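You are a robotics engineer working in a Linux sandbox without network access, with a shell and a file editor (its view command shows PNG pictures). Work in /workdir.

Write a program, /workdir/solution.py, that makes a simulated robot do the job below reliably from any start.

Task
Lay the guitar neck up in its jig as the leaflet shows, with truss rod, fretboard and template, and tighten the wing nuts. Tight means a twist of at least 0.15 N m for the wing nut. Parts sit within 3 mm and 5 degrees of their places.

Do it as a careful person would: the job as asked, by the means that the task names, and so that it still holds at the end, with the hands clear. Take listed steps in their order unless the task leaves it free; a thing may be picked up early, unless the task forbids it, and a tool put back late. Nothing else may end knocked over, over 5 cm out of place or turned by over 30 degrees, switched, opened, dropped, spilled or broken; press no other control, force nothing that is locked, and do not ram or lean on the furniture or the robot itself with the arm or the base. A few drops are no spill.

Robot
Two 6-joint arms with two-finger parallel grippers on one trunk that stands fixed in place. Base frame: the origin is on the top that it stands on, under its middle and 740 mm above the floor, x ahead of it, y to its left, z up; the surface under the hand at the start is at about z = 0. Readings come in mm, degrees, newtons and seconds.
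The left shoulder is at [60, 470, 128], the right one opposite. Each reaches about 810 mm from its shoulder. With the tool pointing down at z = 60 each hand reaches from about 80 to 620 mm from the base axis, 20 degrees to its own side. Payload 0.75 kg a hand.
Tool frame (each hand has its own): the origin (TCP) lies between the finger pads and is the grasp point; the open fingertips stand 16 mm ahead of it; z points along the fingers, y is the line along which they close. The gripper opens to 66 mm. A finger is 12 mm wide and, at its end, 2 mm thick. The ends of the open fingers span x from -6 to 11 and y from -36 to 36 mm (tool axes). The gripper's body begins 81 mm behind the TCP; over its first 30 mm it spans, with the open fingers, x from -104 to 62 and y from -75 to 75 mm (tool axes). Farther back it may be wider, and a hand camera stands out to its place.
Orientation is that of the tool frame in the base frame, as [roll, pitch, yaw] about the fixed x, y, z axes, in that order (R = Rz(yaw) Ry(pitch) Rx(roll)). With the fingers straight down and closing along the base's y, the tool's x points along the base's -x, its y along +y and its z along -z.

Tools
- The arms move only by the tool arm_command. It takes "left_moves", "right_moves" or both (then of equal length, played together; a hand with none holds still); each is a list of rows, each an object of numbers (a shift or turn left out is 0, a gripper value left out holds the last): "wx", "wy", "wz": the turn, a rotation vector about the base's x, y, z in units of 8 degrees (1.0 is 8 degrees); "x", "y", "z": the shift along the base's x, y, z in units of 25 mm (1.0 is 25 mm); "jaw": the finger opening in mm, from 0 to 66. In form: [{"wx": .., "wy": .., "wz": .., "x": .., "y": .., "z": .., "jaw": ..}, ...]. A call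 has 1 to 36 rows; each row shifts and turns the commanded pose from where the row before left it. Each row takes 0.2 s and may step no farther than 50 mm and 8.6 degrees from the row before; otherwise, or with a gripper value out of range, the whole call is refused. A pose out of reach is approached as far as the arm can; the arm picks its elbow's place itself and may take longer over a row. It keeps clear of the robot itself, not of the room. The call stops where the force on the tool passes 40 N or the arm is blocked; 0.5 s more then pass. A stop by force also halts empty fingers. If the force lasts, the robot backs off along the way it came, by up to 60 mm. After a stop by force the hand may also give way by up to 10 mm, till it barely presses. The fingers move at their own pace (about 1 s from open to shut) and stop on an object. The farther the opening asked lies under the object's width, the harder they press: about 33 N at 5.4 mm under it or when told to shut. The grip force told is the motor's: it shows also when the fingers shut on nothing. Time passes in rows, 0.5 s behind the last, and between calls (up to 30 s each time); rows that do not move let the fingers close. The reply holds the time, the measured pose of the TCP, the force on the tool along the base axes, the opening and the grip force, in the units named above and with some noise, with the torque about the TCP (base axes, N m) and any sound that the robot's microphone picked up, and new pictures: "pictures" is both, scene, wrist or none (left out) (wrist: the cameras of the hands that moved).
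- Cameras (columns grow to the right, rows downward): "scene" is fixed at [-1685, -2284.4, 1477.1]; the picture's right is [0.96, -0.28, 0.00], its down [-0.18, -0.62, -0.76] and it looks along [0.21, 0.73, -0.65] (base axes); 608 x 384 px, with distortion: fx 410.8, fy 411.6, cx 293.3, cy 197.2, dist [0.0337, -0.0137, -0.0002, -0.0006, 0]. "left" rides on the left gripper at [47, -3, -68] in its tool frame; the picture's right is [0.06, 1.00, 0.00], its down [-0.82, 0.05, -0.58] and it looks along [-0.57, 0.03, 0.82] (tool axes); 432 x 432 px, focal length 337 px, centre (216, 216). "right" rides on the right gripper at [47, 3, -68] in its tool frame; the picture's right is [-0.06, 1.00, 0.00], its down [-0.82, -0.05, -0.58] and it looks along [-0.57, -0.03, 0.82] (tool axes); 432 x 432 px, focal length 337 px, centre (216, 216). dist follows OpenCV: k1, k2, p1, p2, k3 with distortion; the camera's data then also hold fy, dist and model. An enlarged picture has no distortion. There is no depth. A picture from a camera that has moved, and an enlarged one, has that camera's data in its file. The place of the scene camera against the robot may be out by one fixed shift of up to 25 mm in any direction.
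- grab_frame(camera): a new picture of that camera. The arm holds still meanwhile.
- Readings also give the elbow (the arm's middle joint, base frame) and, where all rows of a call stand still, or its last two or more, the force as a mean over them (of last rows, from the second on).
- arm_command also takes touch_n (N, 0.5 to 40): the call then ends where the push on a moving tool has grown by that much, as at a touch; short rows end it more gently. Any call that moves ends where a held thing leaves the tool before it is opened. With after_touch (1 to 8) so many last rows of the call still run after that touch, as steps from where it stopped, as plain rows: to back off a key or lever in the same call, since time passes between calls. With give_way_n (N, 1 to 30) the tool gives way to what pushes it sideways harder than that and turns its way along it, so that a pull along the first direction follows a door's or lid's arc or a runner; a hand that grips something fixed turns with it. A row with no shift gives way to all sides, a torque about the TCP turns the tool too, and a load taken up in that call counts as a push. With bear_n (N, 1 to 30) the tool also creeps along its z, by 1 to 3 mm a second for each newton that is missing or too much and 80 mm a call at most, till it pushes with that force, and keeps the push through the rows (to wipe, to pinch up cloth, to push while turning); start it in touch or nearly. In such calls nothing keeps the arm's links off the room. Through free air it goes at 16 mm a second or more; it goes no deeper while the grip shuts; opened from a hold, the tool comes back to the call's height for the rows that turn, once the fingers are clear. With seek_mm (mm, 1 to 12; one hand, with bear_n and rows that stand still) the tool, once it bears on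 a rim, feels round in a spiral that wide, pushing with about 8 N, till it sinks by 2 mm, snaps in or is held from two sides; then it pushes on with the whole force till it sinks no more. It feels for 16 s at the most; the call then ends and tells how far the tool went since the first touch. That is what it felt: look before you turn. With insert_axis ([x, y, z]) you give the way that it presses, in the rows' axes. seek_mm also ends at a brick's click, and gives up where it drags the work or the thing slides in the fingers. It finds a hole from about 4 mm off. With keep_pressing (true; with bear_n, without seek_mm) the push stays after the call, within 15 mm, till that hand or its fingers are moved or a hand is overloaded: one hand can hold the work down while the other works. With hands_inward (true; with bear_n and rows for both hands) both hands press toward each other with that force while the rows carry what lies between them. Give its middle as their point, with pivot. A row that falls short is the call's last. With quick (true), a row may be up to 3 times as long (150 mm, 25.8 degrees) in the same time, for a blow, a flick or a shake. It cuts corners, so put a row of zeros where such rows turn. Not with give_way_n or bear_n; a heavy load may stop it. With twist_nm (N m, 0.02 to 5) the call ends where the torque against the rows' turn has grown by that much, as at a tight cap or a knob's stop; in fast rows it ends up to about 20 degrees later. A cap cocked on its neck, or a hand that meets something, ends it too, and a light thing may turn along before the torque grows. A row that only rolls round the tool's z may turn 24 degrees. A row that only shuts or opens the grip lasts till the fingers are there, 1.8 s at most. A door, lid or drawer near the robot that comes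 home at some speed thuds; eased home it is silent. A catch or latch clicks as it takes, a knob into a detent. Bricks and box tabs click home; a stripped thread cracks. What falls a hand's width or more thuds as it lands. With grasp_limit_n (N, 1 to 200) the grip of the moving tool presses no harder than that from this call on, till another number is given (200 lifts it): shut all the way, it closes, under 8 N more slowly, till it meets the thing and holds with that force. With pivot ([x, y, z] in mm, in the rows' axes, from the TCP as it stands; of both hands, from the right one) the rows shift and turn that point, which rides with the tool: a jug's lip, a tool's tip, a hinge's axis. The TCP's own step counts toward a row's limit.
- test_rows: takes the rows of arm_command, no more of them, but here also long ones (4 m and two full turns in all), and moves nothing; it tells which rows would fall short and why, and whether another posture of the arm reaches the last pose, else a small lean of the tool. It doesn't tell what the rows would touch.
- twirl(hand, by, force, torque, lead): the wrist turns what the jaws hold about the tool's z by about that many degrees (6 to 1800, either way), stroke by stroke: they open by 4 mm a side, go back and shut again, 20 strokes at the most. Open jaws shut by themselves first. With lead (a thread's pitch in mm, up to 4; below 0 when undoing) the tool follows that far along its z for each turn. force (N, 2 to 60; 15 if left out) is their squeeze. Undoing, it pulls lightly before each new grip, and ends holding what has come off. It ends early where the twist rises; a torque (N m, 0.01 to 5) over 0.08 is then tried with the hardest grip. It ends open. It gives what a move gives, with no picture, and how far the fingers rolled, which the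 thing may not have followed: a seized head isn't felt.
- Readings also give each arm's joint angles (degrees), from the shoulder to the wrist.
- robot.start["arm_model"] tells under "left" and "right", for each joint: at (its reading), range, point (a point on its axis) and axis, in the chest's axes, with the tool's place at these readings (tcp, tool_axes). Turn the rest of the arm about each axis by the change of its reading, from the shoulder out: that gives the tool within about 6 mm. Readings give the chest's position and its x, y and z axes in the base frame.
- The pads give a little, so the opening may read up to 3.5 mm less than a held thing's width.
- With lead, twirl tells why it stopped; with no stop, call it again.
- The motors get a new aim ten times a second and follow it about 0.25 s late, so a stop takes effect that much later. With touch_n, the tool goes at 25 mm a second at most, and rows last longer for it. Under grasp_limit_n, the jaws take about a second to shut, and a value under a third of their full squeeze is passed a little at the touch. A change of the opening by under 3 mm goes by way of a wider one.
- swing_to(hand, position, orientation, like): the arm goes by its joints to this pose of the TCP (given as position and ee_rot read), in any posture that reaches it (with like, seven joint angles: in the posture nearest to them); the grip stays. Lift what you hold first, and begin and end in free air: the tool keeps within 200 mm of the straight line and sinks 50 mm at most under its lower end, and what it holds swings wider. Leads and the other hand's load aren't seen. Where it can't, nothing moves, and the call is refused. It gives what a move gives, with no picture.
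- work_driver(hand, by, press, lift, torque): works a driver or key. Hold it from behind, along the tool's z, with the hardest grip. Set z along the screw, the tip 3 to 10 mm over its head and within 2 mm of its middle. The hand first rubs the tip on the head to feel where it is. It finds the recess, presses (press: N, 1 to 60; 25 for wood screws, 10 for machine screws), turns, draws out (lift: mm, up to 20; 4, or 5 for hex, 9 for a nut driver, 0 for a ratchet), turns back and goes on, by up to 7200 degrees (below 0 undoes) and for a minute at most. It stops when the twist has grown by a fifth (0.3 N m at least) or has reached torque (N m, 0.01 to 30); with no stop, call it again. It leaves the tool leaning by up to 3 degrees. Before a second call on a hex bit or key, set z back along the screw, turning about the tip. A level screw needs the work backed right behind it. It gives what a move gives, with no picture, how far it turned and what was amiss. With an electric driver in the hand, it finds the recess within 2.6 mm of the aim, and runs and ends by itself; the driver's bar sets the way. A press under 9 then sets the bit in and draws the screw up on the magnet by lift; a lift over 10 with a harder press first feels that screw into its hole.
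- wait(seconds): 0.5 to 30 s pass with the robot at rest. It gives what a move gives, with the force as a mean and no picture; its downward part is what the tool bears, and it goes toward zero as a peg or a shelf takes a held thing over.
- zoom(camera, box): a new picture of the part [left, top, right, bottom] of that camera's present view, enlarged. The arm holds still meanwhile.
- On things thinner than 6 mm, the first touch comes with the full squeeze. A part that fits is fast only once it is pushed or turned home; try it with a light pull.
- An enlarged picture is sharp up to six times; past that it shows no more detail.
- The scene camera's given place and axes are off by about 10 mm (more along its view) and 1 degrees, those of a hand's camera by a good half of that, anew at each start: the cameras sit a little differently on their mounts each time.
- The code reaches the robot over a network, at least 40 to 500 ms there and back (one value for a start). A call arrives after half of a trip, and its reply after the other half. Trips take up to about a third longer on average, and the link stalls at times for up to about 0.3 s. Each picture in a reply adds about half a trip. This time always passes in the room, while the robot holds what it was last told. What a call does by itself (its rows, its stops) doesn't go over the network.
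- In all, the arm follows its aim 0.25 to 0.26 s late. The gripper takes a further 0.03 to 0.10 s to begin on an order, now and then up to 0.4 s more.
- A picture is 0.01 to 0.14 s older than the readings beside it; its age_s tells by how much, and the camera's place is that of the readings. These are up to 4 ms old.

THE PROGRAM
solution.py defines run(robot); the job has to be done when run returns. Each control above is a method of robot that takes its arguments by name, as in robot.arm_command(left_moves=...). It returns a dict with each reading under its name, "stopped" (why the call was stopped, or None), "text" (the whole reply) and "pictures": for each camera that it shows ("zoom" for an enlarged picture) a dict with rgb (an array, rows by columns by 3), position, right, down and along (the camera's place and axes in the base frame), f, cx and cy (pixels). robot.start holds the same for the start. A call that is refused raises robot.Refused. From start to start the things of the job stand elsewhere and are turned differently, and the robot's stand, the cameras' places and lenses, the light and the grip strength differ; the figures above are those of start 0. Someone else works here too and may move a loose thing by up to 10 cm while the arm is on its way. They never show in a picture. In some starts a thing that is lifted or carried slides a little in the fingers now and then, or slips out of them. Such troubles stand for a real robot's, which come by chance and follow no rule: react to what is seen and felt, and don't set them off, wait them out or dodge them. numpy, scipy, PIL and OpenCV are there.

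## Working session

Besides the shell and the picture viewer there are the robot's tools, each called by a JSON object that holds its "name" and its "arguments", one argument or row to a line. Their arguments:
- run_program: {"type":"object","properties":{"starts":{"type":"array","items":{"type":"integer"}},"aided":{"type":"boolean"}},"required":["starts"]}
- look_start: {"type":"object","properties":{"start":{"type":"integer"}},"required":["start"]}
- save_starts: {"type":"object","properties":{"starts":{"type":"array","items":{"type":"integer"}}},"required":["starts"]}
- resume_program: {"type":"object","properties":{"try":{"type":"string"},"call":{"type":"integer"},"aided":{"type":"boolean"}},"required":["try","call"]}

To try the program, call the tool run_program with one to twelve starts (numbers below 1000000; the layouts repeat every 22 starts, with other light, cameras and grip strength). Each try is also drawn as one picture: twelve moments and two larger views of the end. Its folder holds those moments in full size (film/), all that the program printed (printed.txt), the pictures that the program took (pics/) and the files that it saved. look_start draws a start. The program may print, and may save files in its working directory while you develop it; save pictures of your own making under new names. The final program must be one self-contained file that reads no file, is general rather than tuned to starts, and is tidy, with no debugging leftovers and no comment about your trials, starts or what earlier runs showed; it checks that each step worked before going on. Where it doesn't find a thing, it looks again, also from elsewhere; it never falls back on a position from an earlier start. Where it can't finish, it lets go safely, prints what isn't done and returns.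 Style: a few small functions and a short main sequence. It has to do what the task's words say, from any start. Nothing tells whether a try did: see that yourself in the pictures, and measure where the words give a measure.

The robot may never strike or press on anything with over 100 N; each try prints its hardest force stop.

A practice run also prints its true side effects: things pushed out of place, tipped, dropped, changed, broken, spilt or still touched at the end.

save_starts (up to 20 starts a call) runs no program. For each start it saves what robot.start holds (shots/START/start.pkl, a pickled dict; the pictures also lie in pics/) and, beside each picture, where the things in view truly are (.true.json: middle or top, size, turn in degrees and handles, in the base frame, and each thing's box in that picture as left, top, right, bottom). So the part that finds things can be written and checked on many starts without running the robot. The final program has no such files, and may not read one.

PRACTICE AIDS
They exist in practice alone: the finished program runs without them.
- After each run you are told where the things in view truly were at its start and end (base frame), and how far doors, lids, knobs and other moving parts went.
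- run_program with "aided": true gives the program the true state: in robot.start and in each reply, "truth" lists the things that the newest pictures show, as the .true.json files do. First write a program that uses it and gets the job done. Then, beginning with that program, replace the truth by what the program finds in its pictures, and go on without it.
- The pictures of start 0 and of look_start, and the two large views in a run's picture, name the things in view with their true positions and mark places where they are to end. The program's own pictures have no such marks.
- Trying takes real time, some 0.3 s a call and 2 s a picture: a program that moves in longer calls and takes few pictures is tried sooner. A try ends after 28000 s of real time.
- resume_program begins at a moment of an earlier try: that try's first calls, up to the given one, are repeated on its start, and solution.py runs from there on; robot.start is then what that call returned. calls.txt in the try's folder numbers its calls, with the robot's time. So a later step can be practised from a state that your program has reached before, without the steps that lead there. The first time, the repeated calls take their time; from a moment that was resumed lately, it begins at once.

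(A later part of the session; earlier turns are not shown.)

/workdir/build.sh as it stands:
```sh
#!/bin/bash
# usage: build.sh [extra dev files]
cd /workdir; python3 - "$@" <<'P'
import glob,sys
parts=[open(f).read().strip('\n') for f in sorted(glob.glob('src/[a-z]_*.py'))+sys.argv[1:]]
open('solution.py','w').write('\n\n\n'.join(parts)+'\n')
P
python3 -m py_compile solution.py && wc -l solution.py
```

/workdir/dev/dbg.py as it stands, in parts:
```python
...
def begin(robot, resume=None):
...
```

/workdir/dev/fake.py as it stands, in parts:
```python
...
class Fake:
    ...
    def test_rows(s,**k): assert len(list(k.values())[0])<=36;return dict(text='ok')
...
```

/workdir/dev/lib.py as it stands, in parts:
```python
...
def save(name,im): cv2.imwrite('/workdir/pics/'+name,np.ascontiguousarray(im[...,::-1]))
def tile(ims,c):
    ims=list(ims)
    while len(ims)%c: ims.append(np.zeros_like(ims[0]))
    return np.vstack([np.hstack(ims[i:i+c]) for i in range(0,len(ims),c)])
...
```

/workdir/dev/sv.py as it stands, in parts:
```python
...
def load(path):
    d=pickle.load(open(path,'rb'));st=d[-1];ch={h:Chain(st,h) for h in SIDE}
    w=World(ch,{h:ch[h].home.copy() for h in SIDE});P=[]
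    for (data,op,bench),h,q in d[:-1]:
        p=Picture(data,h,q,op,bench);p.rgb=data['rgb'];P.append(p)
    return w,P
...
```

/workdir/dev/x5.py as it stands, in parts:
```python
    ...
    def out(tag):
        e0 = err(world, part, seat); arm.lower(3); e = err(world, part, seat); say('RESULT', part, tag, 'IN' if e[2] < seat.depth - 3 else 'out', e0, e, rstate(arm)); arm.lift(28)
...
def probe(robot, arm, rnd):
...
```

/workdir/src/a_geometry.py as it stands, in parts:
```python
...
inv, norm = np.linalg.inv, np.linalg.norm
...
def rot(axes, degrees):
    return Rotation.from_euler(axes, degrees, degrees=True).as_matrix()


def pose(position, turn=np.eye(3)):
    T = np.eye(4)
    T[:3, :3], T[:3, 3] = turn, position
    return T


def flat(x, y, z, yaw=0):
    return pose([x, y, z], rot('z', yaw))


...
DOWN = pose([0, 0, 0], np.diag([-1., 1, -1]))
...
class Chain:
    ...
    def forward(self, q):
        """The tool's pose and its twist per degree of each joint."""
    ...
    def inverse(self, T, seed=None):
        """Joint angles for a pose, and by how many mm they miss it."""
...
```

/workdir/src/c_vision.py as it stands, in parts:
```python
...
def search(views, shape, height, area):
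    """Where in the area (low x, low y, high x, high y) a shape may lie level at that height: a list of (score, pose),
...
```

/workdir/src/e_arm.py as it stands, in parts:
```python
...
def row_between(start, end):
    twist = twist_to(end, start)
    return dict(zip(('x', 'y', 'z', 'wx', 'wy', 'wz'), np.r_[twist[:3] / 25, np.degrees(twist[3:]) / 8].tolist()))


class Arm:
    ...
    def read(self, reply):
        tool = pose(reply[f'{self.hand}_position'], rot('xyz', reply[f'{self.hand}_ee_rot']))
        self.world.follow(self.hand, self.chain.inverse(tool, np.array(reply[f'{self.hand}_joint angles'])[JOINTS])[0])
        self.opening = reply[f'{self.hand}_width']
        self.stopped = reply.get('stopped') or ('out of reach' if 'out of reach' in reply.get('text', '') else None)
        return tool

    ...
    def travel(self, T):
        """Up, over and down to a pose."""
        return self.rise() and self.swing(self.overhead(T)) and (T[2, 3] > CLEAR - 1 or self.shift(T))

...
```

```bash
cd /workdir; python3 - <<'E'
import re,glob,numpy as np
seen=set()
for f in sorted(glob.glob('runs/01*/printed.txt')):
    s=int(f.split('start')[1].split('/')[0])%22
    for l in open(f):
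        if 'locate nut 0' in l and 'nut 1' in l and s not in seen:
            seen.add(s);o=[]
            for x,y,a in re.findall(r'\(([-\d.]+),([-\d.]+),[-\d.]+ yaw ([-\d.]+)',l):
                d=np.array([float(x),float(y)])-[60,470];o.append(f'({float(x):.0f},{float(y):.0f}) r{np.hypot(*d):.0f} a{(float(a)-np.degrees(np.arctan2(d[1],d[0]))+90)%180-90:.0f}')
            print(s,'  '.join(o))
E
cat dev/starts.py | cut -c1-300; head -24 dev/data.py
```

```text
0 (398,608) r365 a82  (106,321) r156 a87  (179,530) r133 a86  (342,554) r295 a18
1 (320,580) r283 a33  (137,336) r155 a-15  (496,562) r445 a-25  (432,588) r391 a-18
12 (274,462) r214 a65  (545,408) r489 a-60  (424,442) r365 a-70  (294,38) r492 a-13
2 (194,404) r150 a-63  (347,351) r311 a57  (246,336) r230 a-40  (280,450) r220 a-48
3 (458,550) r406 a-52  (176,489) r118 a82  (280,447) r221 a27  (56,350) r121 a-10
5 (244,416) r191 a80  (120,352) r132 a15  (428,496) r369 a-51  (60,327) r143 a49
7 (318,474) r259 a41  (299,531) r247 a-54  (360,542) r309 a9  (479,555) r428 a2
9 (304,410) r251 a36  (484,435) r425 a-57  (359,338) r327 a12  (341,447) r282 a81
STARTS = [[319.4, 151.6, 268.1], [347.5, 233.0, 239.7], [330.2, 124.7, 238.6], [266.9, 111.0, 289.2], [286.5, 30.2, 237.5], [324.0, 140.5, 238.5], [309.4, 170.5, 239.5], [339.6, 285.9, 240.4], [346.8, 61.9, 238.0], [282.2, 61.7, 267.9], [345.9, 68.8, 237.7], [346.5, 63.0, 237.5], [390.3, 623.1, 252.
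from base import *
import glob
def load(run):
    log=pickle.load(open(f'/workdir/runs/{run}/log.pkl','rb')); out=[]; last=None
    for i,(n,k,r) in enumerate(log):
        if 'left_position' in r: last=r
        for c,p in (r.get('pictures') or {}).items():
            h=k.get('camera') if c=='zoom' else c
            if h=='scene': continue
            out.append(dict(p,hand=h,i=i,zoom=c=='zoom',r=last,C=cam_pose(p)))
    return log,out
def ortho(p,z,x0,x1,y0,y1,s=2,C=None):
    xs=np.arange(x1,x0,-1/s);ys=np.arange(y1,y0,-1/s)
    Y,X=np.meshgrid(ys,xs); P=np.stack([X,Y,np.full_like(X,z)],-1).reshape(-1,3)
    uv=project(p,P,p['C'] if C is None else C).reshape(*X.shape,2).astype(np.float32)-.5
    return cv2.remap(p['rgb'],uv[...,0],uv[...,1],cv2.INTER_CUBIC)
def grid(im,x1,y1,s,st=20):
    im=np.ascontiguousarray(im); o=im.copy()
    for x in range(int(x1//st*st),int(x1-im.shape[0]/s),-st):
        r=int((x1-x)*s); cv2.line(o,(0,r),(im.shape[1],r),(255,0,255),1); cv2.putText(im,str(x),(0,r),0,.35,(255,255,0),1)
    for y in range(int(y1//st*st),int(y1-im.shape[1]/s),-st):
        c=int((y1-y)*s); cv2.line(o,(c,0),(c,im.shape[0]),(255,0,255),1); cv2.putText(im,str(y),(c,10),0,.35,(255,255,0),1)
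    return cv2.addWeighted(im,.75,o,.25,0)
def save(name,im): cv2.imwrite('/workdir/pics/'+name,im[...,::-1])
```

```bash
cd /workdir; cat > dev/x6.py <<'E'
def run(robot):
    world, arms = begin(robot); rnd = np.random.default_rng(int(abs(robot.start['left_position'][0]) * 100)); arm = arms[0]; out = []
    arm.travel(flat(300, 400, 200) @ DOWN)
    for k in range(260):
        az, spin = rnd.uniform(-100, 60), rnd.uniform(-170, 170)
        away, across = rnd.uniform(-5, 50), rnd.normal(0, 8)
        R = rot('z', az) @ rot('xy', [across, away]) @ rot('z', spin) @ DOWN[:3, :3]
        z = rnd.choice([15, 19, 19, 30, 55])
        Ts = [pose([*(arm.shoulder[:2] + r * np.array([np.cos(np.radians(az)), np.sin(np.radians(az))])), z], R) for r in [260] + list(range(215, 70, -5))]
        q, miss = arm.chain.inverse(Ts[0])
        if miss > .1 or abs(q[5]) > 172: continue
        path = [arm.chain.forward(a)[0] for a in np.linspace(arm.aim, q, 7)] + Ts[1:]
        try: r = robot.test_rows(left_moves=[row_between(a, b) for a, b in zip(path, path[1:])])['text']
        except robot.Refused as e: r = str(e)
        out.append(('left', path[1:], r))
    pickle.dump(out, open('probe.pkl', 'wb'))
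E
./build.sh dev/dbg.py dev/x6.py; OMP_NUM_THREADS=1 timeout 500 python3 dev/fake.py 0 2>&1 | tail -3
```

```text
1679 solution.py
```

{"name": "run_program", "arguments": {
  "starts": [3,5,7,9],
  "aided": true
}}

```text
start 3: the program ran to its end; ended at 84 s after 256 calls; force stops 0; side effects: none; picture: runs/016_start3/film.png
truly, at the start (base frame, mm): routed neck blank middle [174.0, -31.0, 13.0], turned -95.0 degrees; truss rod middle [474.0, 230.0, 17.0], turned -93.0 degrees; drilled fretboard middle [537.0, 226.0, 15.0], turned -93.0 degrees; peghead template middle [554.0, -281.0, 15.0], turned -76.0 degrees; clamp bar middle [510.0, -55.0, 8.0], turned -93.0 degrees; clamp bar middle [514.0, -125.0, 8.0], turned 78.0 degrees; pin block middle [320.0, -359.0, 9.0], turned -87.0 degrees; fretboard rest middle [512.0, 227.0, 6.0], turned -93.0 degrees; leaflet middle [692.0, 72.0, 133.0], turned -90.0 degrees
truly, at the end (base frame, mm): routed neck blank middle [174.0, -31.0, 13.0], turned -95.0 degrees; truss rod middle [474.0, 230.0, 17.0], turned -93.0 degrees; drilled fretboard middle [537.0, 226.0, 15.0], turned -93.0 degrees; peghead template middle [554.0, -281.0, 15.0], turned -76.0 degrees; clamp bar middle [510.0, -55.0, 8.0], turned -93.0 degrees; clamp bar middle [514.0, -125.0, 8.0], turned 78.0 degrees; upper cross brace middle [368.0, 605.0, 8.0], turned 0.0 degrees; lower cross brace middle [368.0, 655.0, 8.0], turned 0.0 degrees; fretboard rest middle [512.0, 227.0, 6.0], turned -93.0 degrees; pin block middle [320.0, -359.0, 9.0], turned -87.0 degrees; leaflet middle [692.0, 72.0, 133.0], turned -90.0 degrees

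start 5: the program ran to its end; ended at 23 s after 259 calls; force stops 0; side effects: none; picture: runs/016_start5/film.png
truly, at the start (base frame, mm): routed neck blank middle [192.0, -41.0, 13.0], turned -77.0 degrees; truss rod middle [467.0, 241.0, 17.0], turned -88.0 degrees; drilled fretboard middle [530.0, 243.0, 15.0], turned -88.0 degrees; peghead template middle [550.0, -289.0, 15.0], turned -105.0 degrees; clamp bar middle [504.0, -66.0, 8.0], turned -89.0 degrees; clamp bar middle [511.0, -127.0, 8.0], turned -99.0 degrees; fretboard rest middle [505.0, 242.0, 6.0], turned -88.0 degrees; pin block middle [390.0, -351.0, 9.0], turned -84.0 degrees; template rest middle [551.0, -288.0, 6.0], turned -105.0 degrees; leaflet middle [696.0, 55.0, 133.0], turned -88.0 degrees
truly, at the end (base frame, mm): routed neck blank middle [192.0, -41.0, 13.0], turned -77.0 degrees; truss rod middle [467.0, 241.0, 17.0], turned -88.0 degrees; drilled fretboard middle [530.0, 243.0, 15.0], turned -88.0 degrees; peghead template middle [550.0, -289.0, 15.0], turned -105.0 degrees; clamp bar middle [504.0, -66.0, 8.0], turned -89.0 degrees; clamp bar middle [511.0, -127.0, 8.0], turned -99.0 degrees; upper cross brace middle [368.0, 605.0, 8.0], turned 0.0 degrees; fretboard rest middle [505.0, 242.0, 6.0], turned -88.0 degrees; lower cross brace middle [368.0, 655.0, 8.0], turned 0.0 degrees; pin block middle [390.0, -351.0, 9.0], turned -84.0 degrees; template rest middle [551.0, -288.0, 6.0], turned -105.0 degrees; leaflet middle [696.0, 55.0, 133.0], turned -88.0 degrees

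start 7: the program ran to its end; ended at 29 s after 259 calls; force stops 0; side effects: none; picture: runs/016_start7/film.png
truly, at the start (base frame, mm): routed neck blank middle [215.0, 145.0, 13.0], turned -93.0 degrees; truss rod middle [468.0, 236.0, 17.0], turned -88.0 degrees; drilled fretboard middle [531.0, 238.0, 15.0], turned -88.0 degrees; peghead template middle [560.0, -280.0, 15.0], turned -69.0 degrees; clamp bar middle [517.0, -70.0, 8.0], turned -87.0 degrees; clamp bar middle [510.0, -116.0, 8.0], turned -89.0 degrees; fretboard rest middle [506.0, 237.0, 6.0], turned -88.0 degrees; pin block middle [233.0, -302.0, 9.0], turned -115.0 degrees; leaflet middle [691.0, 51.0, 133.0], turned -91.0 degrees; upper cross brace middle [368.0, 605.0, 8.0], turned 0.0 degrees; lower cross brace middle [368.0, 655.0, 8.0], turned 0.0 degrees
truly, at the end (base frame, mm): routed neck blank middle [215.0, 145.0, 13.0], turned -93.0 degrees; truss rod middle [468.0, 236.0, 17.0], turned -88.0 degrees; drilled fretboard middle [531.0, 238.0, 15.0], turned -88.0 degrees; peghead template middle [560.0, -280.0, 15.0], turned -69.0 degrees; clamp bar middle [517.0, -70.0, 8.0], turned -87.0 degrees; clamp bar middle [510.0, -116.0, 8.0], turned -89.0 degrees; upper cross brace middle [368.0, 605.0, 8.0], turned 0.0 degrees; fretboard rest middle [506.0, 237.0, 6.0], turned -88.0 degrees; lower cross brace middle [368.0, 655.0, 8.0], turned 0.0 degrees; pin block middle [233.0, -302.0, 9.0], turned -115.0 degrees; leaflet middle [691.0, 51.0, 133.0], turned -91.0 degrees

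start 9: the program ran to its end; ended at 68 s after 257 calls; force stops 0; side effects: none; picture: runs/016_start9/film.png
truly, at the start (base frame, mm): routed neck blank middle [151.0, -5.0, 13.0], turned 96.0 degrees; truss rod middle [474.0, 150.0, 17.0], turned -93.0 degrees; drilled fretboard middle [536.0, 146.0, 15.0], turned -93.0 degrees; peghead template middle [555.0, -386.0, 15.0], turned -115.0 degrees; clamp bar middle [507.0, -117.0, 8.0], turned -92.0 degrees; clamp bar middle [507.0, -194.0, 8.0], turned -84.0 degrees; wing nut middle [357.0, 337.0, 9.0], turned 167.0 degrees; wing nut middle [481.0, 437.0, 9.0], turned -60.0 degrees; wing nut middle [301.0, 410.0, 9.0], turned -162.0 degrees; wing nut middle [341.0, 455.0, 9.0], turned 33.0 degrees; fretboard rest middle [512.0, 147.0, 6.0], turned -93.0 degrees; leaflet middle [692.0, -30.0, 133.0], turned -90.0 degrees; pin block middle [340.0, -484.0, 9.0], turned -63.0 degrees
truly, at the end (base frame, mm): routed neck blank middle [151.0, -5.0, 13.0], turned 96.0 degrees; truss rod middle [474.0, 150.0, 17.0], turned -93.0 degrees; drilled fretboard middle [536.0, 146.0, 15.0], turned -93.0 degrees; peghead template middle [555.0, -386.0, 15.0], turned -115.0 degrees; clamp bar middle [507.0, -117.0, 8.0], turned -92.0 degrees; clamp bar middle [507.0, -194.0, 8.0], turned -84.0 degrees; wing nut middle [357.0, 337.0, 9.0], turned 167.0 degrees; wing nut middle [481.0, 437.0, 9.0], turned -60.0 degrees; wing nut middle [301.0, 410.0, 9.0], turned -162.0 degrees; wing nut middle [341.0, 455.0, 9.0], turned 33.0 degrees; upper cross brace middle [368.0, 505.0, 8.0], turned 0.0 degrees; lower cross brace middle [368.0, 555.0, 8.0], turned 0.0 degrees; straight brace middle [518.0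, 520.0, 8.0], turned -90.0 degrees; fretboard rest middle [512.0, 147.0, 6.0], turned -93.0 degrees; leaflet middle [692.0, -30.0, 133.0], turned -90.0 degrees; pin block middle [340.0, -484.0, 9.0], turned -63.0 degrees
```

```bash
cd /workdir; cat > dev/z6.py <<'E'
exec(open('/workdir/dev/lib.py').read())
import re,collections
D=[];why=collections.Counter();sh=np.array([60,470])
for f in glob.glob('/workdir/runs/016*/probe.pkl'):
    for hand,Ts,t in pickle.load(open(f,'rb')):
        m=re.search(r'\(row (\d+): (.*?); short by ([\d.]+)',t);why[m[2] if m else t[:60]]+=1
        k=int(m[1]) if m else len(Ts);T=Ts[k-1];d=T[:2,3]-sh;az=np.degrees(np.arctan2(d[1],d[0]));R=rot('z',-az)@T[:3,:3]@DOWN[:3,:3]
        away=np.degrees(np.arctan2(R[0,2],R[2,2]));across=np.degrees(np.arcsin(-R[1,2]));R2=(rot('xy',[across,away]).T@R);spin=np.degrees(np.arctan2(R2[1,0],R2[0,0]))
        D.append((norm(d),away,across,spin,T[2,3],az,m[2] if m else 'ok',T,k))
print(why);pickle.dump(D,open('/workdir/dev/probe2.pkl','wb'))
print('rows: away bins; cols |spin| bins; median r at failure, z<=19')
for a in range(-5,50,10):
    print(a,end='\t')
    for s in range(0,170,20):
        v=[d[0] for d in D if a<=d[1]<a+10 and s<=abs(d[3])<s+20 and d[4]<20 and d[8]>7];j=sum(1 for d in D if a<=d[1]<a+10 and s<=abs(d[3])<s+20 and d[4]<20 and 'joint' in d[6])
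        print(f'{np.median(v):.0f}({min(v):.0f}-{max(v):.0f}){"j%d"%j if j else ""}' if v else '-',end='\t')
    print()
E
python3 dev/z6.py | expand -t 16
```

```text
Counter({"the arm would meet the robot's body": 1027})
rows: away bins; cols |spin| bins; median r at failure, z<=19
-5              155(125-165)    160(140-170)    170(155-175)    175(165-180)    170(160-190)    175(160-190)    165(155-175)    153(145-170)    155(140-165)    
5               120(115-135)    140(130-160)    157(145-165)    165(155-175)    160(155-165)    162(150-175)    158(150-170)    140(125-150)    130(120-135)    
15              115(110-130)    135(115-145)    150(145-155)    150(140-160)    150(140-155)    155(140-160)    150(140-155)    135(115-145)    120(115-130)    
25              120(105-125)    132(115-140)    140(130-150)    147(145-150)    145(140-150)    145(135-150)    140(135-145)    130(120-140)    120(110-125)    
35              115(110-120)    128(115-140)    140(125-145)    140(130-150)    145(135-150)    145(130-145)    135(120-140)    125(115-135)    120(110-120)    
45              110(105-120)    135(125-135)    140(130-140)    147(145-150)    140(140-140)    140(135-145)    135(130-140)    125(120-135)    115(110-120)    
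```

```bash
cd /workdir; python3 - <<'E'
import pickle,numpy as np
D=pickle.load(open('dev/probe2.pkl','rb'))
for name,sel in (('x radial',lambda d:abs(d[3])<17 or abs(d[3])>160),('y radial',lambda d:70<abs(d[3])<110)):
  for z in (19,30,55):
    v=sorted((round(d[5]),round(d[0]),round(d[1]),round(d[3]),round(d[2])) for d in D if d[1]>17 and sel(d) and (d[4]<20 if z==19 else d[4]==z))
    print(name,z,' '.join(f'{a}:{r}' + (f'[{w},{s},{c}]' if name[0]=='x' and z==19 else '') for a,r,w,s,c in v))
E
ls runs/015_start3/pics | head -8; grep "locate nut" runs/015_start3/printed.txt
```

```text
x radial 19 -97:110[32,-2,6] -96:110[32,-1,-10] -93:260[42,-12,-2] -91:120[45,-12,9] -90:105[27,6,-8] -87:115[35,16,-9] -86:110[49,-160,0] -85:120[32,161,0] -84:110[28,-168,-1] -81:120[19,167,3] -76:120[33,16,-5] -74:110[19,-2,10] -71:110[18,-5,0] -67:105[47,-14,-8] -63:115[35,-167,4] -58:120[30,8,-12] -49:125[25,15,2] -44:115[18,-2,4] -43:115[20,-10,2] -43:125[19,-163,-4] -34:120[27,-15,-5] -34:125[25,-16,0] -30:115[46,166,13] -28:110[33,10,13] -23:105[47,8,15] -23:115[40,-10,5] -22:110[35,10,2] -22:115[21,-163,-3] -22:125[30,162,4] -19:110[28,9,8] -17:115[38,-162,-3] -9:110[48,-2,-6] -9:120[40,-14,-6] -9:125[29,161,11] -3:120[43,165,5] 3:120[36,-165,1] 3:120[48,13,7] 4:110[37,-5,0] 5:115[22,2,3] 6:115[47,1,4] 8:115[22,1,6] 12:115[47,4,2] 14:115[34,161,8] 14:125[25,13,5] 15:110[46,1,12] 23:110[45,0,-2] 24:130[19,15,-4] 27:110[47,169,0] 27:115[41,-9,-7] 27:120[21,-13,-3] 28:120[35,11,1] 36:115[17,-3,11] 37:115[49,-164,-6] 40:120[36,163,-3] 42:120[32,-6,-11] 43:120[39,-14,11] 44:115[23,-165,8] 46:120[49,165,-2] 47:110[30,14,4] 50:115[45,-7,-6] 50:125[31,-11,9] 52:110[36,4,1] 52:110[37,-161,-12] 56:110[28,9,2] 57:110[35,2,3] 60:120[38,163,-5]
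x radial 30 -98:110 -80:120 -76:125 -75:115 -62:110 -37:120 -10:115 31:120 34:120 47:110 49:110
x radial 55 -96:115 -79:125 -74:125 -64:125 -39:130 -21:125 -17:115 -14:120 -11:125 0:125 15:125 18:120 22:115 30:125 30:135 39:130 48:115 50:140
y radial 19 -96:145 -93:145 -90:140 -90:140 -88:145 -87:135 -84:140 -83:140 -82:135 -79:145 -78:140 -74:135 -74:140 -71:130 -71:140 -70:130 -65:140 -64:135 -64:140 -64:140 -64:150 -62:135 -61:145 -57:145 -56:145 -56:145 -56:145 -56:150 -55:145 -54:145 -53:140 -53:145 -50:145 -48:145 -45:150 -39:145 -34:145 -32:155 -28:150 -27:150 -27:155 -20:145 -15:145 -14:145 -14:145 -11:145 -8:145 -5:145 -4:150 -3:140 -1:140 0:140 1:145 4:140 5:145 7:155 8:140 8:145 8:150 12:145 12:150 15:145 16:145 17:145 18:145 18:150 19:150 22:150 22:155 23:150 27:150 29:150 30:150 33:150 33:155 34:155 36:150 45:155 47:145 51:155 55:145 57:140 57:140 60:145
y radial 30 -87:145 -81:140 -80:135 -74:135 -72:135 -72:140 -71:135 -69:140 -68:140 -66:145 -53:145 -49:160 -43:150 -33:150 -25:150 -19:150 -8:145 -8:150 3:140 6:145 7:145 7:150 18:150 20:150 23:150 35:155 42:155 50:145 53:155 59:145
y radial 55 -99:145 -98:145 -87:145 -82:140 -77:140 -76:135 -75:140 -70:135 -55:150 -37:150 -36:150 -32:150 -31:155 -27:150 -22:150 -22:150 -7:145 11:145 27:150 34:160 47:145 49:150 58:140 58:145 58:145
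000_left.json
000_left.png
000_right.json
000_right.png
000_scene.json
000_scene.png
162_left.json
162_left.png
[23 84s] locate nut 0 (458.0,550.5,0.0 yaw 139.29 tilt 0.00) nut 1 (176.0,489.0,0.0 yaw -88.39 tilt 0.00) nut 2 (279.5,447.0,0.0 yaw 20.89 tilt 0.00) nut 3 (56.0,349.5,0.0 yaw -102.32 tilt 0.00) 
```

```bash
cd /workdir; cat > dev/z7.py <<'E'
exec(open('/workdir/dev/sv.py').read())
ims=[]
for s in (3,5):
    w,P=load(glob.glob(f'/workdir/runs/015_start{s}/survey_*.pkl')[0])
    ims+=[cv2.resize(P[k].rgb[::-1,::-1],(700,700),interpolation=cv2.INTER_CUBIC) for k in (3,4)]
save('a.png',tile(ims,2))
E
python3 dev/z7.py
```

```text
(no output)
```

```bash
cd /workdir; ls; wc -l src/* dev/*.py; cat build.sh; cat src/a_geometry.py src/b_shapes.py
```

```text
__pycache__
build.sh
dev
ed.py
lk.py
mont.py
ov.py
pics
runs
shots
solution.py
src
src_bak_013
src_bak_014
start0
tab.py
   128 src/a_geometry.py
   233 src/b_shapes.py
   238 src/c_vision.py
   141 src/d_world.py
   211 src/e_arm.py
    91 src/f_find.py
   125 src/g_take.py
   206 src/h_place.py
    90 src/i_nuts.py
    77 src/j_main.py
    65 dev/align.py
    59 dev/ba.py
    71 dev/base.py
    24 dev/data.py
   107 dev/dbg.py
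    11 dev/e1.py
    49 dev/e2.py
    14 dev/e3.py
    27 dev/e4.py
    25 dev/e5.py
    25 dev/e6.py
    25 dev/e7.py
    47 dev/fake.py
    36 dev/lib.py
    16 dev/plot.py
    31 dev/shapes0.py
     1 dev/starts.py
    21 dev/sv.py
     7 dev/t1.py
    11 dev/t10.py
    13 dev/t2.py
    16 dev/t3.py
    18 dev/t4.py
    24 dev/t5.py
    12 dev/t6.py
    32 dev/t7.py
    56 dev/t8.py
    12 dev/t9.py
    12 dev/u1.py
    28 dev/u2.py
    19 dev/u3.py
    69 dev/u4.py
    16 dev/u5.py
    13 dev/u6.py
    10 dev/v1.py
    25 dev/v2.py
    15 dev/v3.py
    12 dev/v4.py
    14 dev/v5.py
    98 dev/vis.py
     4 dev/w1.py
    10 dev/w2.py
    16 dev/w3.py
     8 dev/w4.py
     7 dev/w5.py
    27 dev/x1.py
    43 dev/x2.py
    42 dev/x3.py
     7 dev/x4.py
    72 dev/x5.py
    16 dev/x6.py
     7 dev/y1.py
    12 dev/y2.py
    14 dev/y3.py
     6 dev/y4.py
    13 dev/z1.py
     7 dev/z2.py
    13 dev/z3.py
    19 dev/z4.py
    11 dev/z5.py
    17 dev/z6.py
     6 dev/z7.py
  3103 total
#!/bin/bash
# usage: build.sh [extra dev files]
cd /workdir; python3 - "$@" <<'P'
import glob,sys
parts=[open(f).read().strip('\n') for f in sorted(glob.glob('src/[a-z]_*.py'))+sys.argv[1:]]
open('solution.py','w').write('\n\n\n'.join(parts)+'\n')
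P
python3 -m py_compile solution.py && wc -l solution.py
"""Lays a guitar neck up in its jig.

The hand cameras match edge models of the parts. One Kalman filter holds the places of the parts, on the bench
or in a hand, together with the errors of the arms' readings and of the cameras' mounts. Lengths are in mm.
"""
import copy
from collections import namedtuple
from itertools import islice, product

import cv2
import numpy as np
from scipy.linalg import block_diag, eigvalsh
from scipy.spatial import ConvexHull
from scipy.spatial.transform import Rotation

inv, norm = np.linalg.inv, np.linalg.norm
SIDE = {'left': 1, 'right': -1}
OTHER = {'left': 'right', 'right': 'left'}


class Trouble(Exception):
    """A step cannot be finished."""


# ---------------------------------------------------------------- poses and kinematics

def rot(axes, degrees):
    return Rotation.from_euler(axes, degrees, degrees=True).as_matrix()


def pose(position, turn=np.eye(3)):
    T = np.eye(4)
    T[:3, :3], T[:3, 3] = turn, position
    return T


def flat(x, y, z, yaw=0):
    return pose([x, y, z], rot('z', yaw))


def raised(T, height):
    return flat(0, 0, height) @ T


def yaw_of(T):
    return np.degrees(np.arctan2(T[1, 0], T[0, 0]))


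def tilt_of(T):
    return np.degrees(np.arccos(np.clip(T[2, 2], -1, 1)))


def apply(T, points):
    return np.asarray(points, float) @ T[:3, :3].T + T[:3, 3]


def moved(T, twist):
    """T shifted by twist[:3] and turned about its own origin by the rotation vector twist[3:]."""
    return pose(T[:3, 3] + twist[:3], cv2.Rodrigues(np.array(twist[3:6], float))[0] @ T[:3, :3])


def twist_to(T, start):
    return np.r_[T[:3, 3] - start[:3, 3], Rotation.from_matrix(T[:3, :3] @ start[:3, :3].T).as_rotvec()]


def lever(A, B):
    """Turns a twist about the origin of A into the same twist about the origin of B."""
    L = np.eye(6)
    L[:3, 3:] = np.cross(np.eye(3), B[:3, 3] - A[:3, 3]).T
    return L


def spread(shift, turn):
    """Standard deviations of a twist, from mm and degrees."""
    return np.r_[np.broadcast_to(shift, 3), np.radians(np.broadcast_to(turn, 3))]


DOWN = pose([0, 0, 0], np.diag([-1., 1, -1]))
JOINTS = [0, 1, 3, 4, 5, 6]


class Chain:
    """Kinematics of one arm, in degrees."""

    def __init__(self, start, hand):
        model, chest = start['arm_model'][hand], np.array(start['chest position'])
        self.home, self.limits, self.points, axes = (np.array(model[key], float)[JOINTS]
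                                                     for key in ('at', 'range', 'point', 'axis'))
        self.points += chest
        self.axes = axes / norm(axes, axis=1, keepdims=True)
        self.tool = pose(model['tcp'] + chest, Rotation.from_matrix(np.transpose(model['tool_axes'])).as_matrix())

    def forward(self, q):
        """The tool's pose and its twist per degree of each joint."""
        T, axes, points = np.eye(4), [], []
        for axis, point, angle in zip(self.axes, self.points, np.radians(q - self.home)):
            axes.append(T[:3, :3] @ axis)
            points.append(apply(T, point))
            R = cv2.Rodrigues(axis * angle)[0]
            T = T @ pose(point - R @ point, R)
        T = T @ self.tool
        return T, np.radians(np.hstack([np.cross(axes, T[:3, 3] - points), axes]).T)

    def guess(self, T):
        q = np.r_[self.home[0], 15, 90, 0, 75, 0]
        now, then = (X[:3, 3] - 200 * X[:3, 2] - self.points[0] for X in (self.tool, T))
        q[0] += np.degrees(np.arctan2(np.cross(now, then) @ self.axes[0], now[:2] @ then[:2]))
        F, J = self.forward(q)
        q[5] = yaw_of(inv(F) @ T) * np.sign(J[3:, 5] @ F[:3, 2])
        return q

    def inverse(self, T, seed=None):
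        """Joint angles for a pose, and by how many mm they miss it."""
        q = self.guess(T) if seed is None else np.array(seed, float)
        weights = np.r_[1, 1, 1, 200, 200, 200]
        for _ in range(30):
            F, J = self.forward(q)
            miss, J = twist_to(T, F) * weights, J * weights[:, None]
            if norm(miss) < .01:
                break
            step = np.linalg.solve(J.T @ J + .01 * np.eye(6), J.T @ miss)
            q += step * min(1, 20 / abs(step).max())
            q[:5] = np.clip(q[:5], *self.limits[:5].T)
        if seed is None:
            q[5] = (q[5] + 180) % 360 - 180
        return q, norm(miss)


# ---------------------------------------------------------------- what the parts look like

# Mean and spread of log(red / green), log(blue / green) and log brightness, all against the bench.
COLOURS = dict(
    bench=([0, 0, 0], [.04, .04, .25]), wood=([.2, -.2, 0], [.035, .045, .25]),
    pine=([.255, -.31, -.05], [.035, .055, .25]), maple=([.13, -.13, .33], [.04, .05, .17]),
    red=([.62, -.05, -.15], [.17, .08, .3]), teal=([-.2, .06, .08], [.06, .04, .25]),
    blue=([-.35, .58, -.28], [.13, .17, .3]), brown=([.22, -.05, -.45], [.06, .05, .22]),
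    white=([.04, .04, .42], [.04, .04, .17]), orange=([.44, -.65, -.1], [.07, .14, .3]),
    brass=([.3, -.95, -.3], [.17, .45, .7]), steel=([0, .03, 0], [.08, .12, .8]),
    black=([.03, .03, -1.5], [.1, .12, .45]))
COLOUR = {name: k for k, name in enumerate(COLOURS)}
COLOUR_MEAN, COLOUR_SPREAD = np.float32(list(COLOURS.values())).transpose(1, 0, 2)
METALS = [COLOUR['steel'], COLOUR['brass']]
RIM, CREASE, HOLE, ROUND = range(4)


def rectangle(x, y, length, width):
    return [(x + i * length / 2, y + j * width / 2) for i, j in ((-1, -1), (1, -1), (1, 1), (-1, 1))]


def circle(x, y, radius, corners=16):
    return [(x + radius * np.cos(a), y + radius * np.sin(a)) for a in np.arange(corners) * 2 * np.pi / corners]


class Shape:
    """Edge points, coloured spots and convex solids of a part. Its origin lies in its underside."""

    def __init__(self):
        self.edges = np.zeros((0, 14))    # point, outward, tangent, way to the opposite edge, colour, kind
        self.spots = np.zeros((0, 5))     # point, colour, weight (below 0: must not have that colour)
        self.solids, self.clarity = [], 1     # clarity: the share of its edges that a good match can count on

    def line(self, a, b, outward, colour, kind=RIM, depth=(0, 0, 0)):
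        a, b = np.array(a, float), np.array(b, float)
        count = max(1, int(norm(b - a) / 1.5 - .77))
        rest = np.r_[outward, (b - a) / norm(b - a), depth, COLOUR[colour], kind]
        rows = np.c_[np.linspace(a, b, count + 2)[1:-1], np.tile(rest, (count, 1))]
        self.edges = np.vstack([self.edges, rows])

    def outline(self, corners, z, colour, kind=RIM, depth=0, skip=(), frame=np.eye(3)):
        corners = np.c_[corners, np.full(len(corners), z)] @ frame.T
        for k, (a, b) in enumerate(zip(corners, np.roll(corners, -1, 0))):
            if k not in skip:
                outward = np.cross(b - a, frame[:, 2]) / norm(b - a) * (-1 if kind == HOLE else 1)
                self.line(a, b, outward, colour, kind, frame[:, 2] * depth)

    def solid(self, corners, low, high, frame=np.eye(3)):
        self.hull(np.array([(*corner, z) for corner in corners for z in (low, high)]) @ frame.T)

    def hull(self, points):
        self.solids.append(np.unique(ConvexHull(points).equations.round(5), axis=0))

    def slab(self, corners, low, high, colour, skip=()):
        """A flat piece that is told by its upper edges."""
        self.outline(corners, high, colour, CREASE, low - high, skip)

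    def lump(self, corners, low, high, colour, skip=(), frame=np.eye(3)):
        """A piece that is told by its silhouette."""
        self.outline(corners, high, colour, RIM, low - high, skip, frame)
        self.outline(corners, low, colour, RIM, high - low, skip, frame)
        self.solid(corners, low, high, frame)

    def cylinder(self, a, b, radius, colour):
        for side in (radius, -radius):
            self.line(a, b, (0, 0, 0), colour, ROUND, (side, 0, 0))

    def paint(self, points, colour, weight=1):
        self.spots = np.vstack([self.spots, [(*point, COLOUR[colour], weight) for point in points]])

    def paint_rims(self, colour, count, inside=3, outside=6, weight=1):
        """Spots just inside and outside the upper edges of that colour."""
        rows = self.edges[(self.edges[:, 12] == COLOUR[colour]) & (self.edges[:, 13] < HOLE) & (self.edges[:, 11] <= 0)]
        rows = rows[np.linspace(0, len(rows) - 1, count).astype(int)]
        self.paint(rows[:, :3] - inside * rows[:, 3:6], colour, weight)
        self.paint(rows[:, :3] + outside * rows[:, 3:6], colour, -.7 * weight)


JIG_TOP, NECK_THICK, HEAD_THICK, BOARD_THICK, BAR_THICK, BLOCK_THICK, REST_TOP = 17.8, 21.8, 15.8, 6, 16, 18, 12
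STUD_TOP, PIN_LENGTH = 74.5, 26
STUDS = [(-205, 46), (-205, -46), (-5, 46), (-5, -46)]
PIN_HOLES = [(-302.5, 16), (82.5, -14)]
PEGS = [(165.5, 0), (243.5, 10)]
NECK_X, BOARD_X, TEMPLATE_X = 2.4, -93, 229.5
INLAYS = [(199, 222, 19, -14.9), (131.35, 151.7, 19.6, -15.6), (71.1, 89.6, 20.4, -17.2), (17.6, 34, 20.9, -17.7),
          (-30.2, -15.5, 21.4, -18.2), (-92.2, -79.9, 21.9, -18.6), (-144.4, -134, 22.4, -19.5),
          (-174.3, -165.25, 22.6, -19), (-201.1, -193, 22.9, -19.4)]
TEMPLATE = [(-86, -23), (-74, -23.7), (-40, -35.8), (24, -18.6), (78.5, -1.2), (86.2, 10.6), (72, 23), (22, 24.8),
            (-28, 30.7), (-46, 34.2), (-64, 26.2), (-86, 23.2)]
WING = [(7, 2), (12, 5), (17, 13.5), (16.5, 18), (11.5, 18), (5, 10)]
HUB = (7.1, 9.9, 3.1)


def jig_shape():
    s = Shape()
    s.slab(rectangle(0, 0, 699.8, 124.4), 0, JIG_TOP - .8, 'wood')
    s.solid(rectangle(0, 0, 699.8, 124.4), 0, JIG_TOP)
    stops = [(338.5, 0, 15.6, 40), (-335.9, 0, 19.8, 40)]
    stops += [(x, y * side, 30, width) for x, y, width in ((-290.1, 37.3, 15.5), (100, 35.4, 18.8)) for side in (1, -1)]
    for stop in stops:
        s.lump(rectangle(*stop), JIG_TOP, JIG_TOP + 8.3, 'red')
    for x, y in STUDS:
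        s.cylinder((x, y, JIG_TOP + 6), (x, y, STUD_TOP - 2), 3, 'steel')
        s.outline(circle(x, y, 2.8, 10), STUD_TOP - .6, 'steel', depth=-9)
        s.outline(circle(x, y, 7), JIG_TOP + 2, 'steel', depth=-2)
    s.paint_rims('wood', 70)
    s.paint_rims('red', 30, 5, 7, 2)
    return s


def neck_shape():
    s = Shape()
    shaft = [(-327.5, -28.9), (142.5, -24.45), (142.5, 24.45), (-327.5, 28.9)]
    head = [(142.5, -24.45), (167.4, -42), (327.5, -42), (327.5, 42), (167.4, 42), (142.5, 24.45)]
    s.slab(shaft, 0, NECK_THICK, 'maple')
    s.slab(head, 0, HEAD_THICK, 'teal', skip=[5])
    s.solid(shaft, 0, NECK_THICK)
    s.solid(head, 0, HEAD_THICK)
    slot = [(-309.2, 5.3), (-282.1, 5.3), (-282.1, 3.65), (123.5, 3.65)]
    s.outline([(x, -y) for x, y in slot] + slot[::-1], NECK_THICK, 'maple', HOLE)
    for x, y in PIN_HOLES:
        s.outline(circle(x, y, 3.33), NECK_THICK, 'maple', HOLE)
    for x, y in PEGS:
        s.cylinder((x, y, HEAD_THICK + 1), (x, y, 25), 3, 'steel')
        s.outline(circle(x, y, 3, 10), 25, 'steel', depth=-9)
    s.paint_rims('maple', 50, 5)
    s.paint_rims('teal', 30, 5)
    return s


def rod_shape():
    s = Shape()
    s.lump(rectangle(12, 0, 404, 5.6), 0, 8.6, 'blue', skip=[3])
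    s.cylinder((-213, 0, 4.5), (-191, 0, 4.5), 4.4, 'brass')
    s.outline(circle(0, 4.5, 4.4), -214, 'brass', depth=24, frame=rot('xz', [90, 90]))
    s.paint_rims('blue', 60, 2.8, 9)
    s.paint([(x, 0, 8.6) for x in (-209, -202, -195)], 'bench', -5)
    s.paint([(x, 0, 8.6) for x in (-209, -202, -195, 220, 226)], 'blue', -3)
    s.paint([(x, 0, 8.6) for x in (-220, -226, 220, 226)], 'bench', 2)
    return s


def board_shape():
    s = Shape()
    corners = [(-232.5, -27), (232.5, -22.5), (232.5, 22.5), (-232.5, 27)]
    s.slab(corners, 0, BOARD_THICK, 'brown')
    s.solid(corners, 0, BOARD_THICK)
    for x, y in PIN_HOLES:
        s.outline(circle(x - BOARD_X, y, 3.32), BOARD_THICK, 'brown', HOLE)
    for start, end, base, tip in INLAYS:
        s.outline([(start, tip), (end, base), (start, base)], BOARD_THICK, 'white')
        s.paint([(start + (end - start) / 3, y, BOARD_THICK) for y in (7, 14)], 'white', 2)
    s.paint_rims('brown', 60)
    return s


def template_shape():
    s = Shape()
    s.slab(TEMPLATE, 0, BOARD_THICK, 'white')
    s.solid(TEMPLATE, 0, BOARD_THICK)
    for x, y in ((-64, 0), (14, 10)):
        s.outline(circle(x, y, 6.4), BOARD_THICK, 'red')
        s.paint([(*p, BOARD_THICK) for p in circle(x, y, 4.7, 4)], 'red', 2)
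    s.paint_rims('white', 50)
    return s


def bar_shape():
    s = Shape()
    s.slab(rectangle(0, 0, 24, 116), 0, BAR_THICK, 'orange')
    s.solid(rectangle(0, 0, 24, 116), 0, BAR_THICK)
    for y in (46, -46):
        s.outline(circle(0, y, 3.83), BAR_THICK, 'orange', HOLE)
    s.paint_rims('orange', 40, 4, 12)
    return s


def block_shape():
    s = Shape()
    s.slab(rectangle(0, 0, 32, 90), 0, BLOCK_THICK, 'pine')
    s.solid(rectangle(0, 0, 32, 90), 0, BLOCK_THICK)
    s.paint_rims('pine', 40, 4, 12)
    return s


def pin_shape():
    s = Shape()
    s.cylinder((0, 0, 1.5), (0, 0, PIN_LENGTH - 1.5), 3, 'brass')
    for z, depth in ((PIN_LENGTH - .9, -20), (.9, 20)):
        s.outline(circle(0, 0, 2.8, 24), z, 'brass', depth=depth)
    s.solid(circle(0, 0, 2.8, 8), .5, PIN_LENGTH - .5)
    s.paint([(0, 0, z) for z in range(12, 26, 2)], 'brass')
    s.paint([(*p, z) for p in circle(0, 0, 8, 6) for z in (14, 24)], 'brass', -.4)
    return s


def nut_shape():
    s = Shape()
    (radius, height, bore), s.clarity = HUB, .5
    s.lump(circle(0, 0, radius), 0, height, 'steel')
    s.outline(circle(0, 0, bore), height, 'steel', HOLE)
    for yaw in (0, 180):
        s.lump(WING, -1.75, 1.75, 'steel', skip=[len(WING) - 1], frame=rot('xz', [90, yaw]))
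    s.paint([(0, 0, height - 1)], 'black', 5)
    s.paint([(*p, height) for p in circle(0, 0, 5.5, 6)], 'steel', .5)
    s.paint([(x * side, 0, z) for x, z in ((10, 10), (13, 13), (14.5, 17)) for side in (1, -1)], 'steel')
    s.paint([(x, y * side, 8) for x, y in ((-14, 13), (0, 17), (14, 13)) for side in (1, -1)], 'steel', -1)
    s.paint([(26 * side, 0, 14) for side in (1, -1)], 'steel', -1)
    s.paint([(*p, 0) for p in circle(0, 0, 28, 8)], 'bench', .4)
    return s


def finger_shape(opening):
    """Both fingers in the tool's frame, with the edges that the hand's camera sees."""
    s = Shape()
    for side in (1, -1):
        ridge_tip, ridge, tip_near, tip_far, far, root = (np.array([x, (y + opening / 2) * side, z]) for x, y, z in (
            (7.4, 2.2, 17), (14.75, 17.5, -19), (6.45, 0, 17), (-2.35, 0, 17), (-19, 4.6, -29), (20, 6, -45)))
        s.line(ridge_tip, ridge, (0, 0, 1), 'black')
        s.line(tip_far, tip_near, (0, -side, 0), 'black')
        s.line(far, tip_far, (0, -side, 0), 'black')
        s.hull([ridge_tip, 2 * ridge - ridge_tip, tip_near, tip_far, 1.4 * far - .4 * tip_far, root])
    return s


SHAPES = dict(jig=jig_shape(), neck=neck_shape(), rod=rod_shape(), board=board_shape(), template=template_shape(),
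              bar=bar_shape(), block=block_shape(), pin=pin_shape(), nut=nut_shape())


def kind_of(part):
    return part.split()[0]
```

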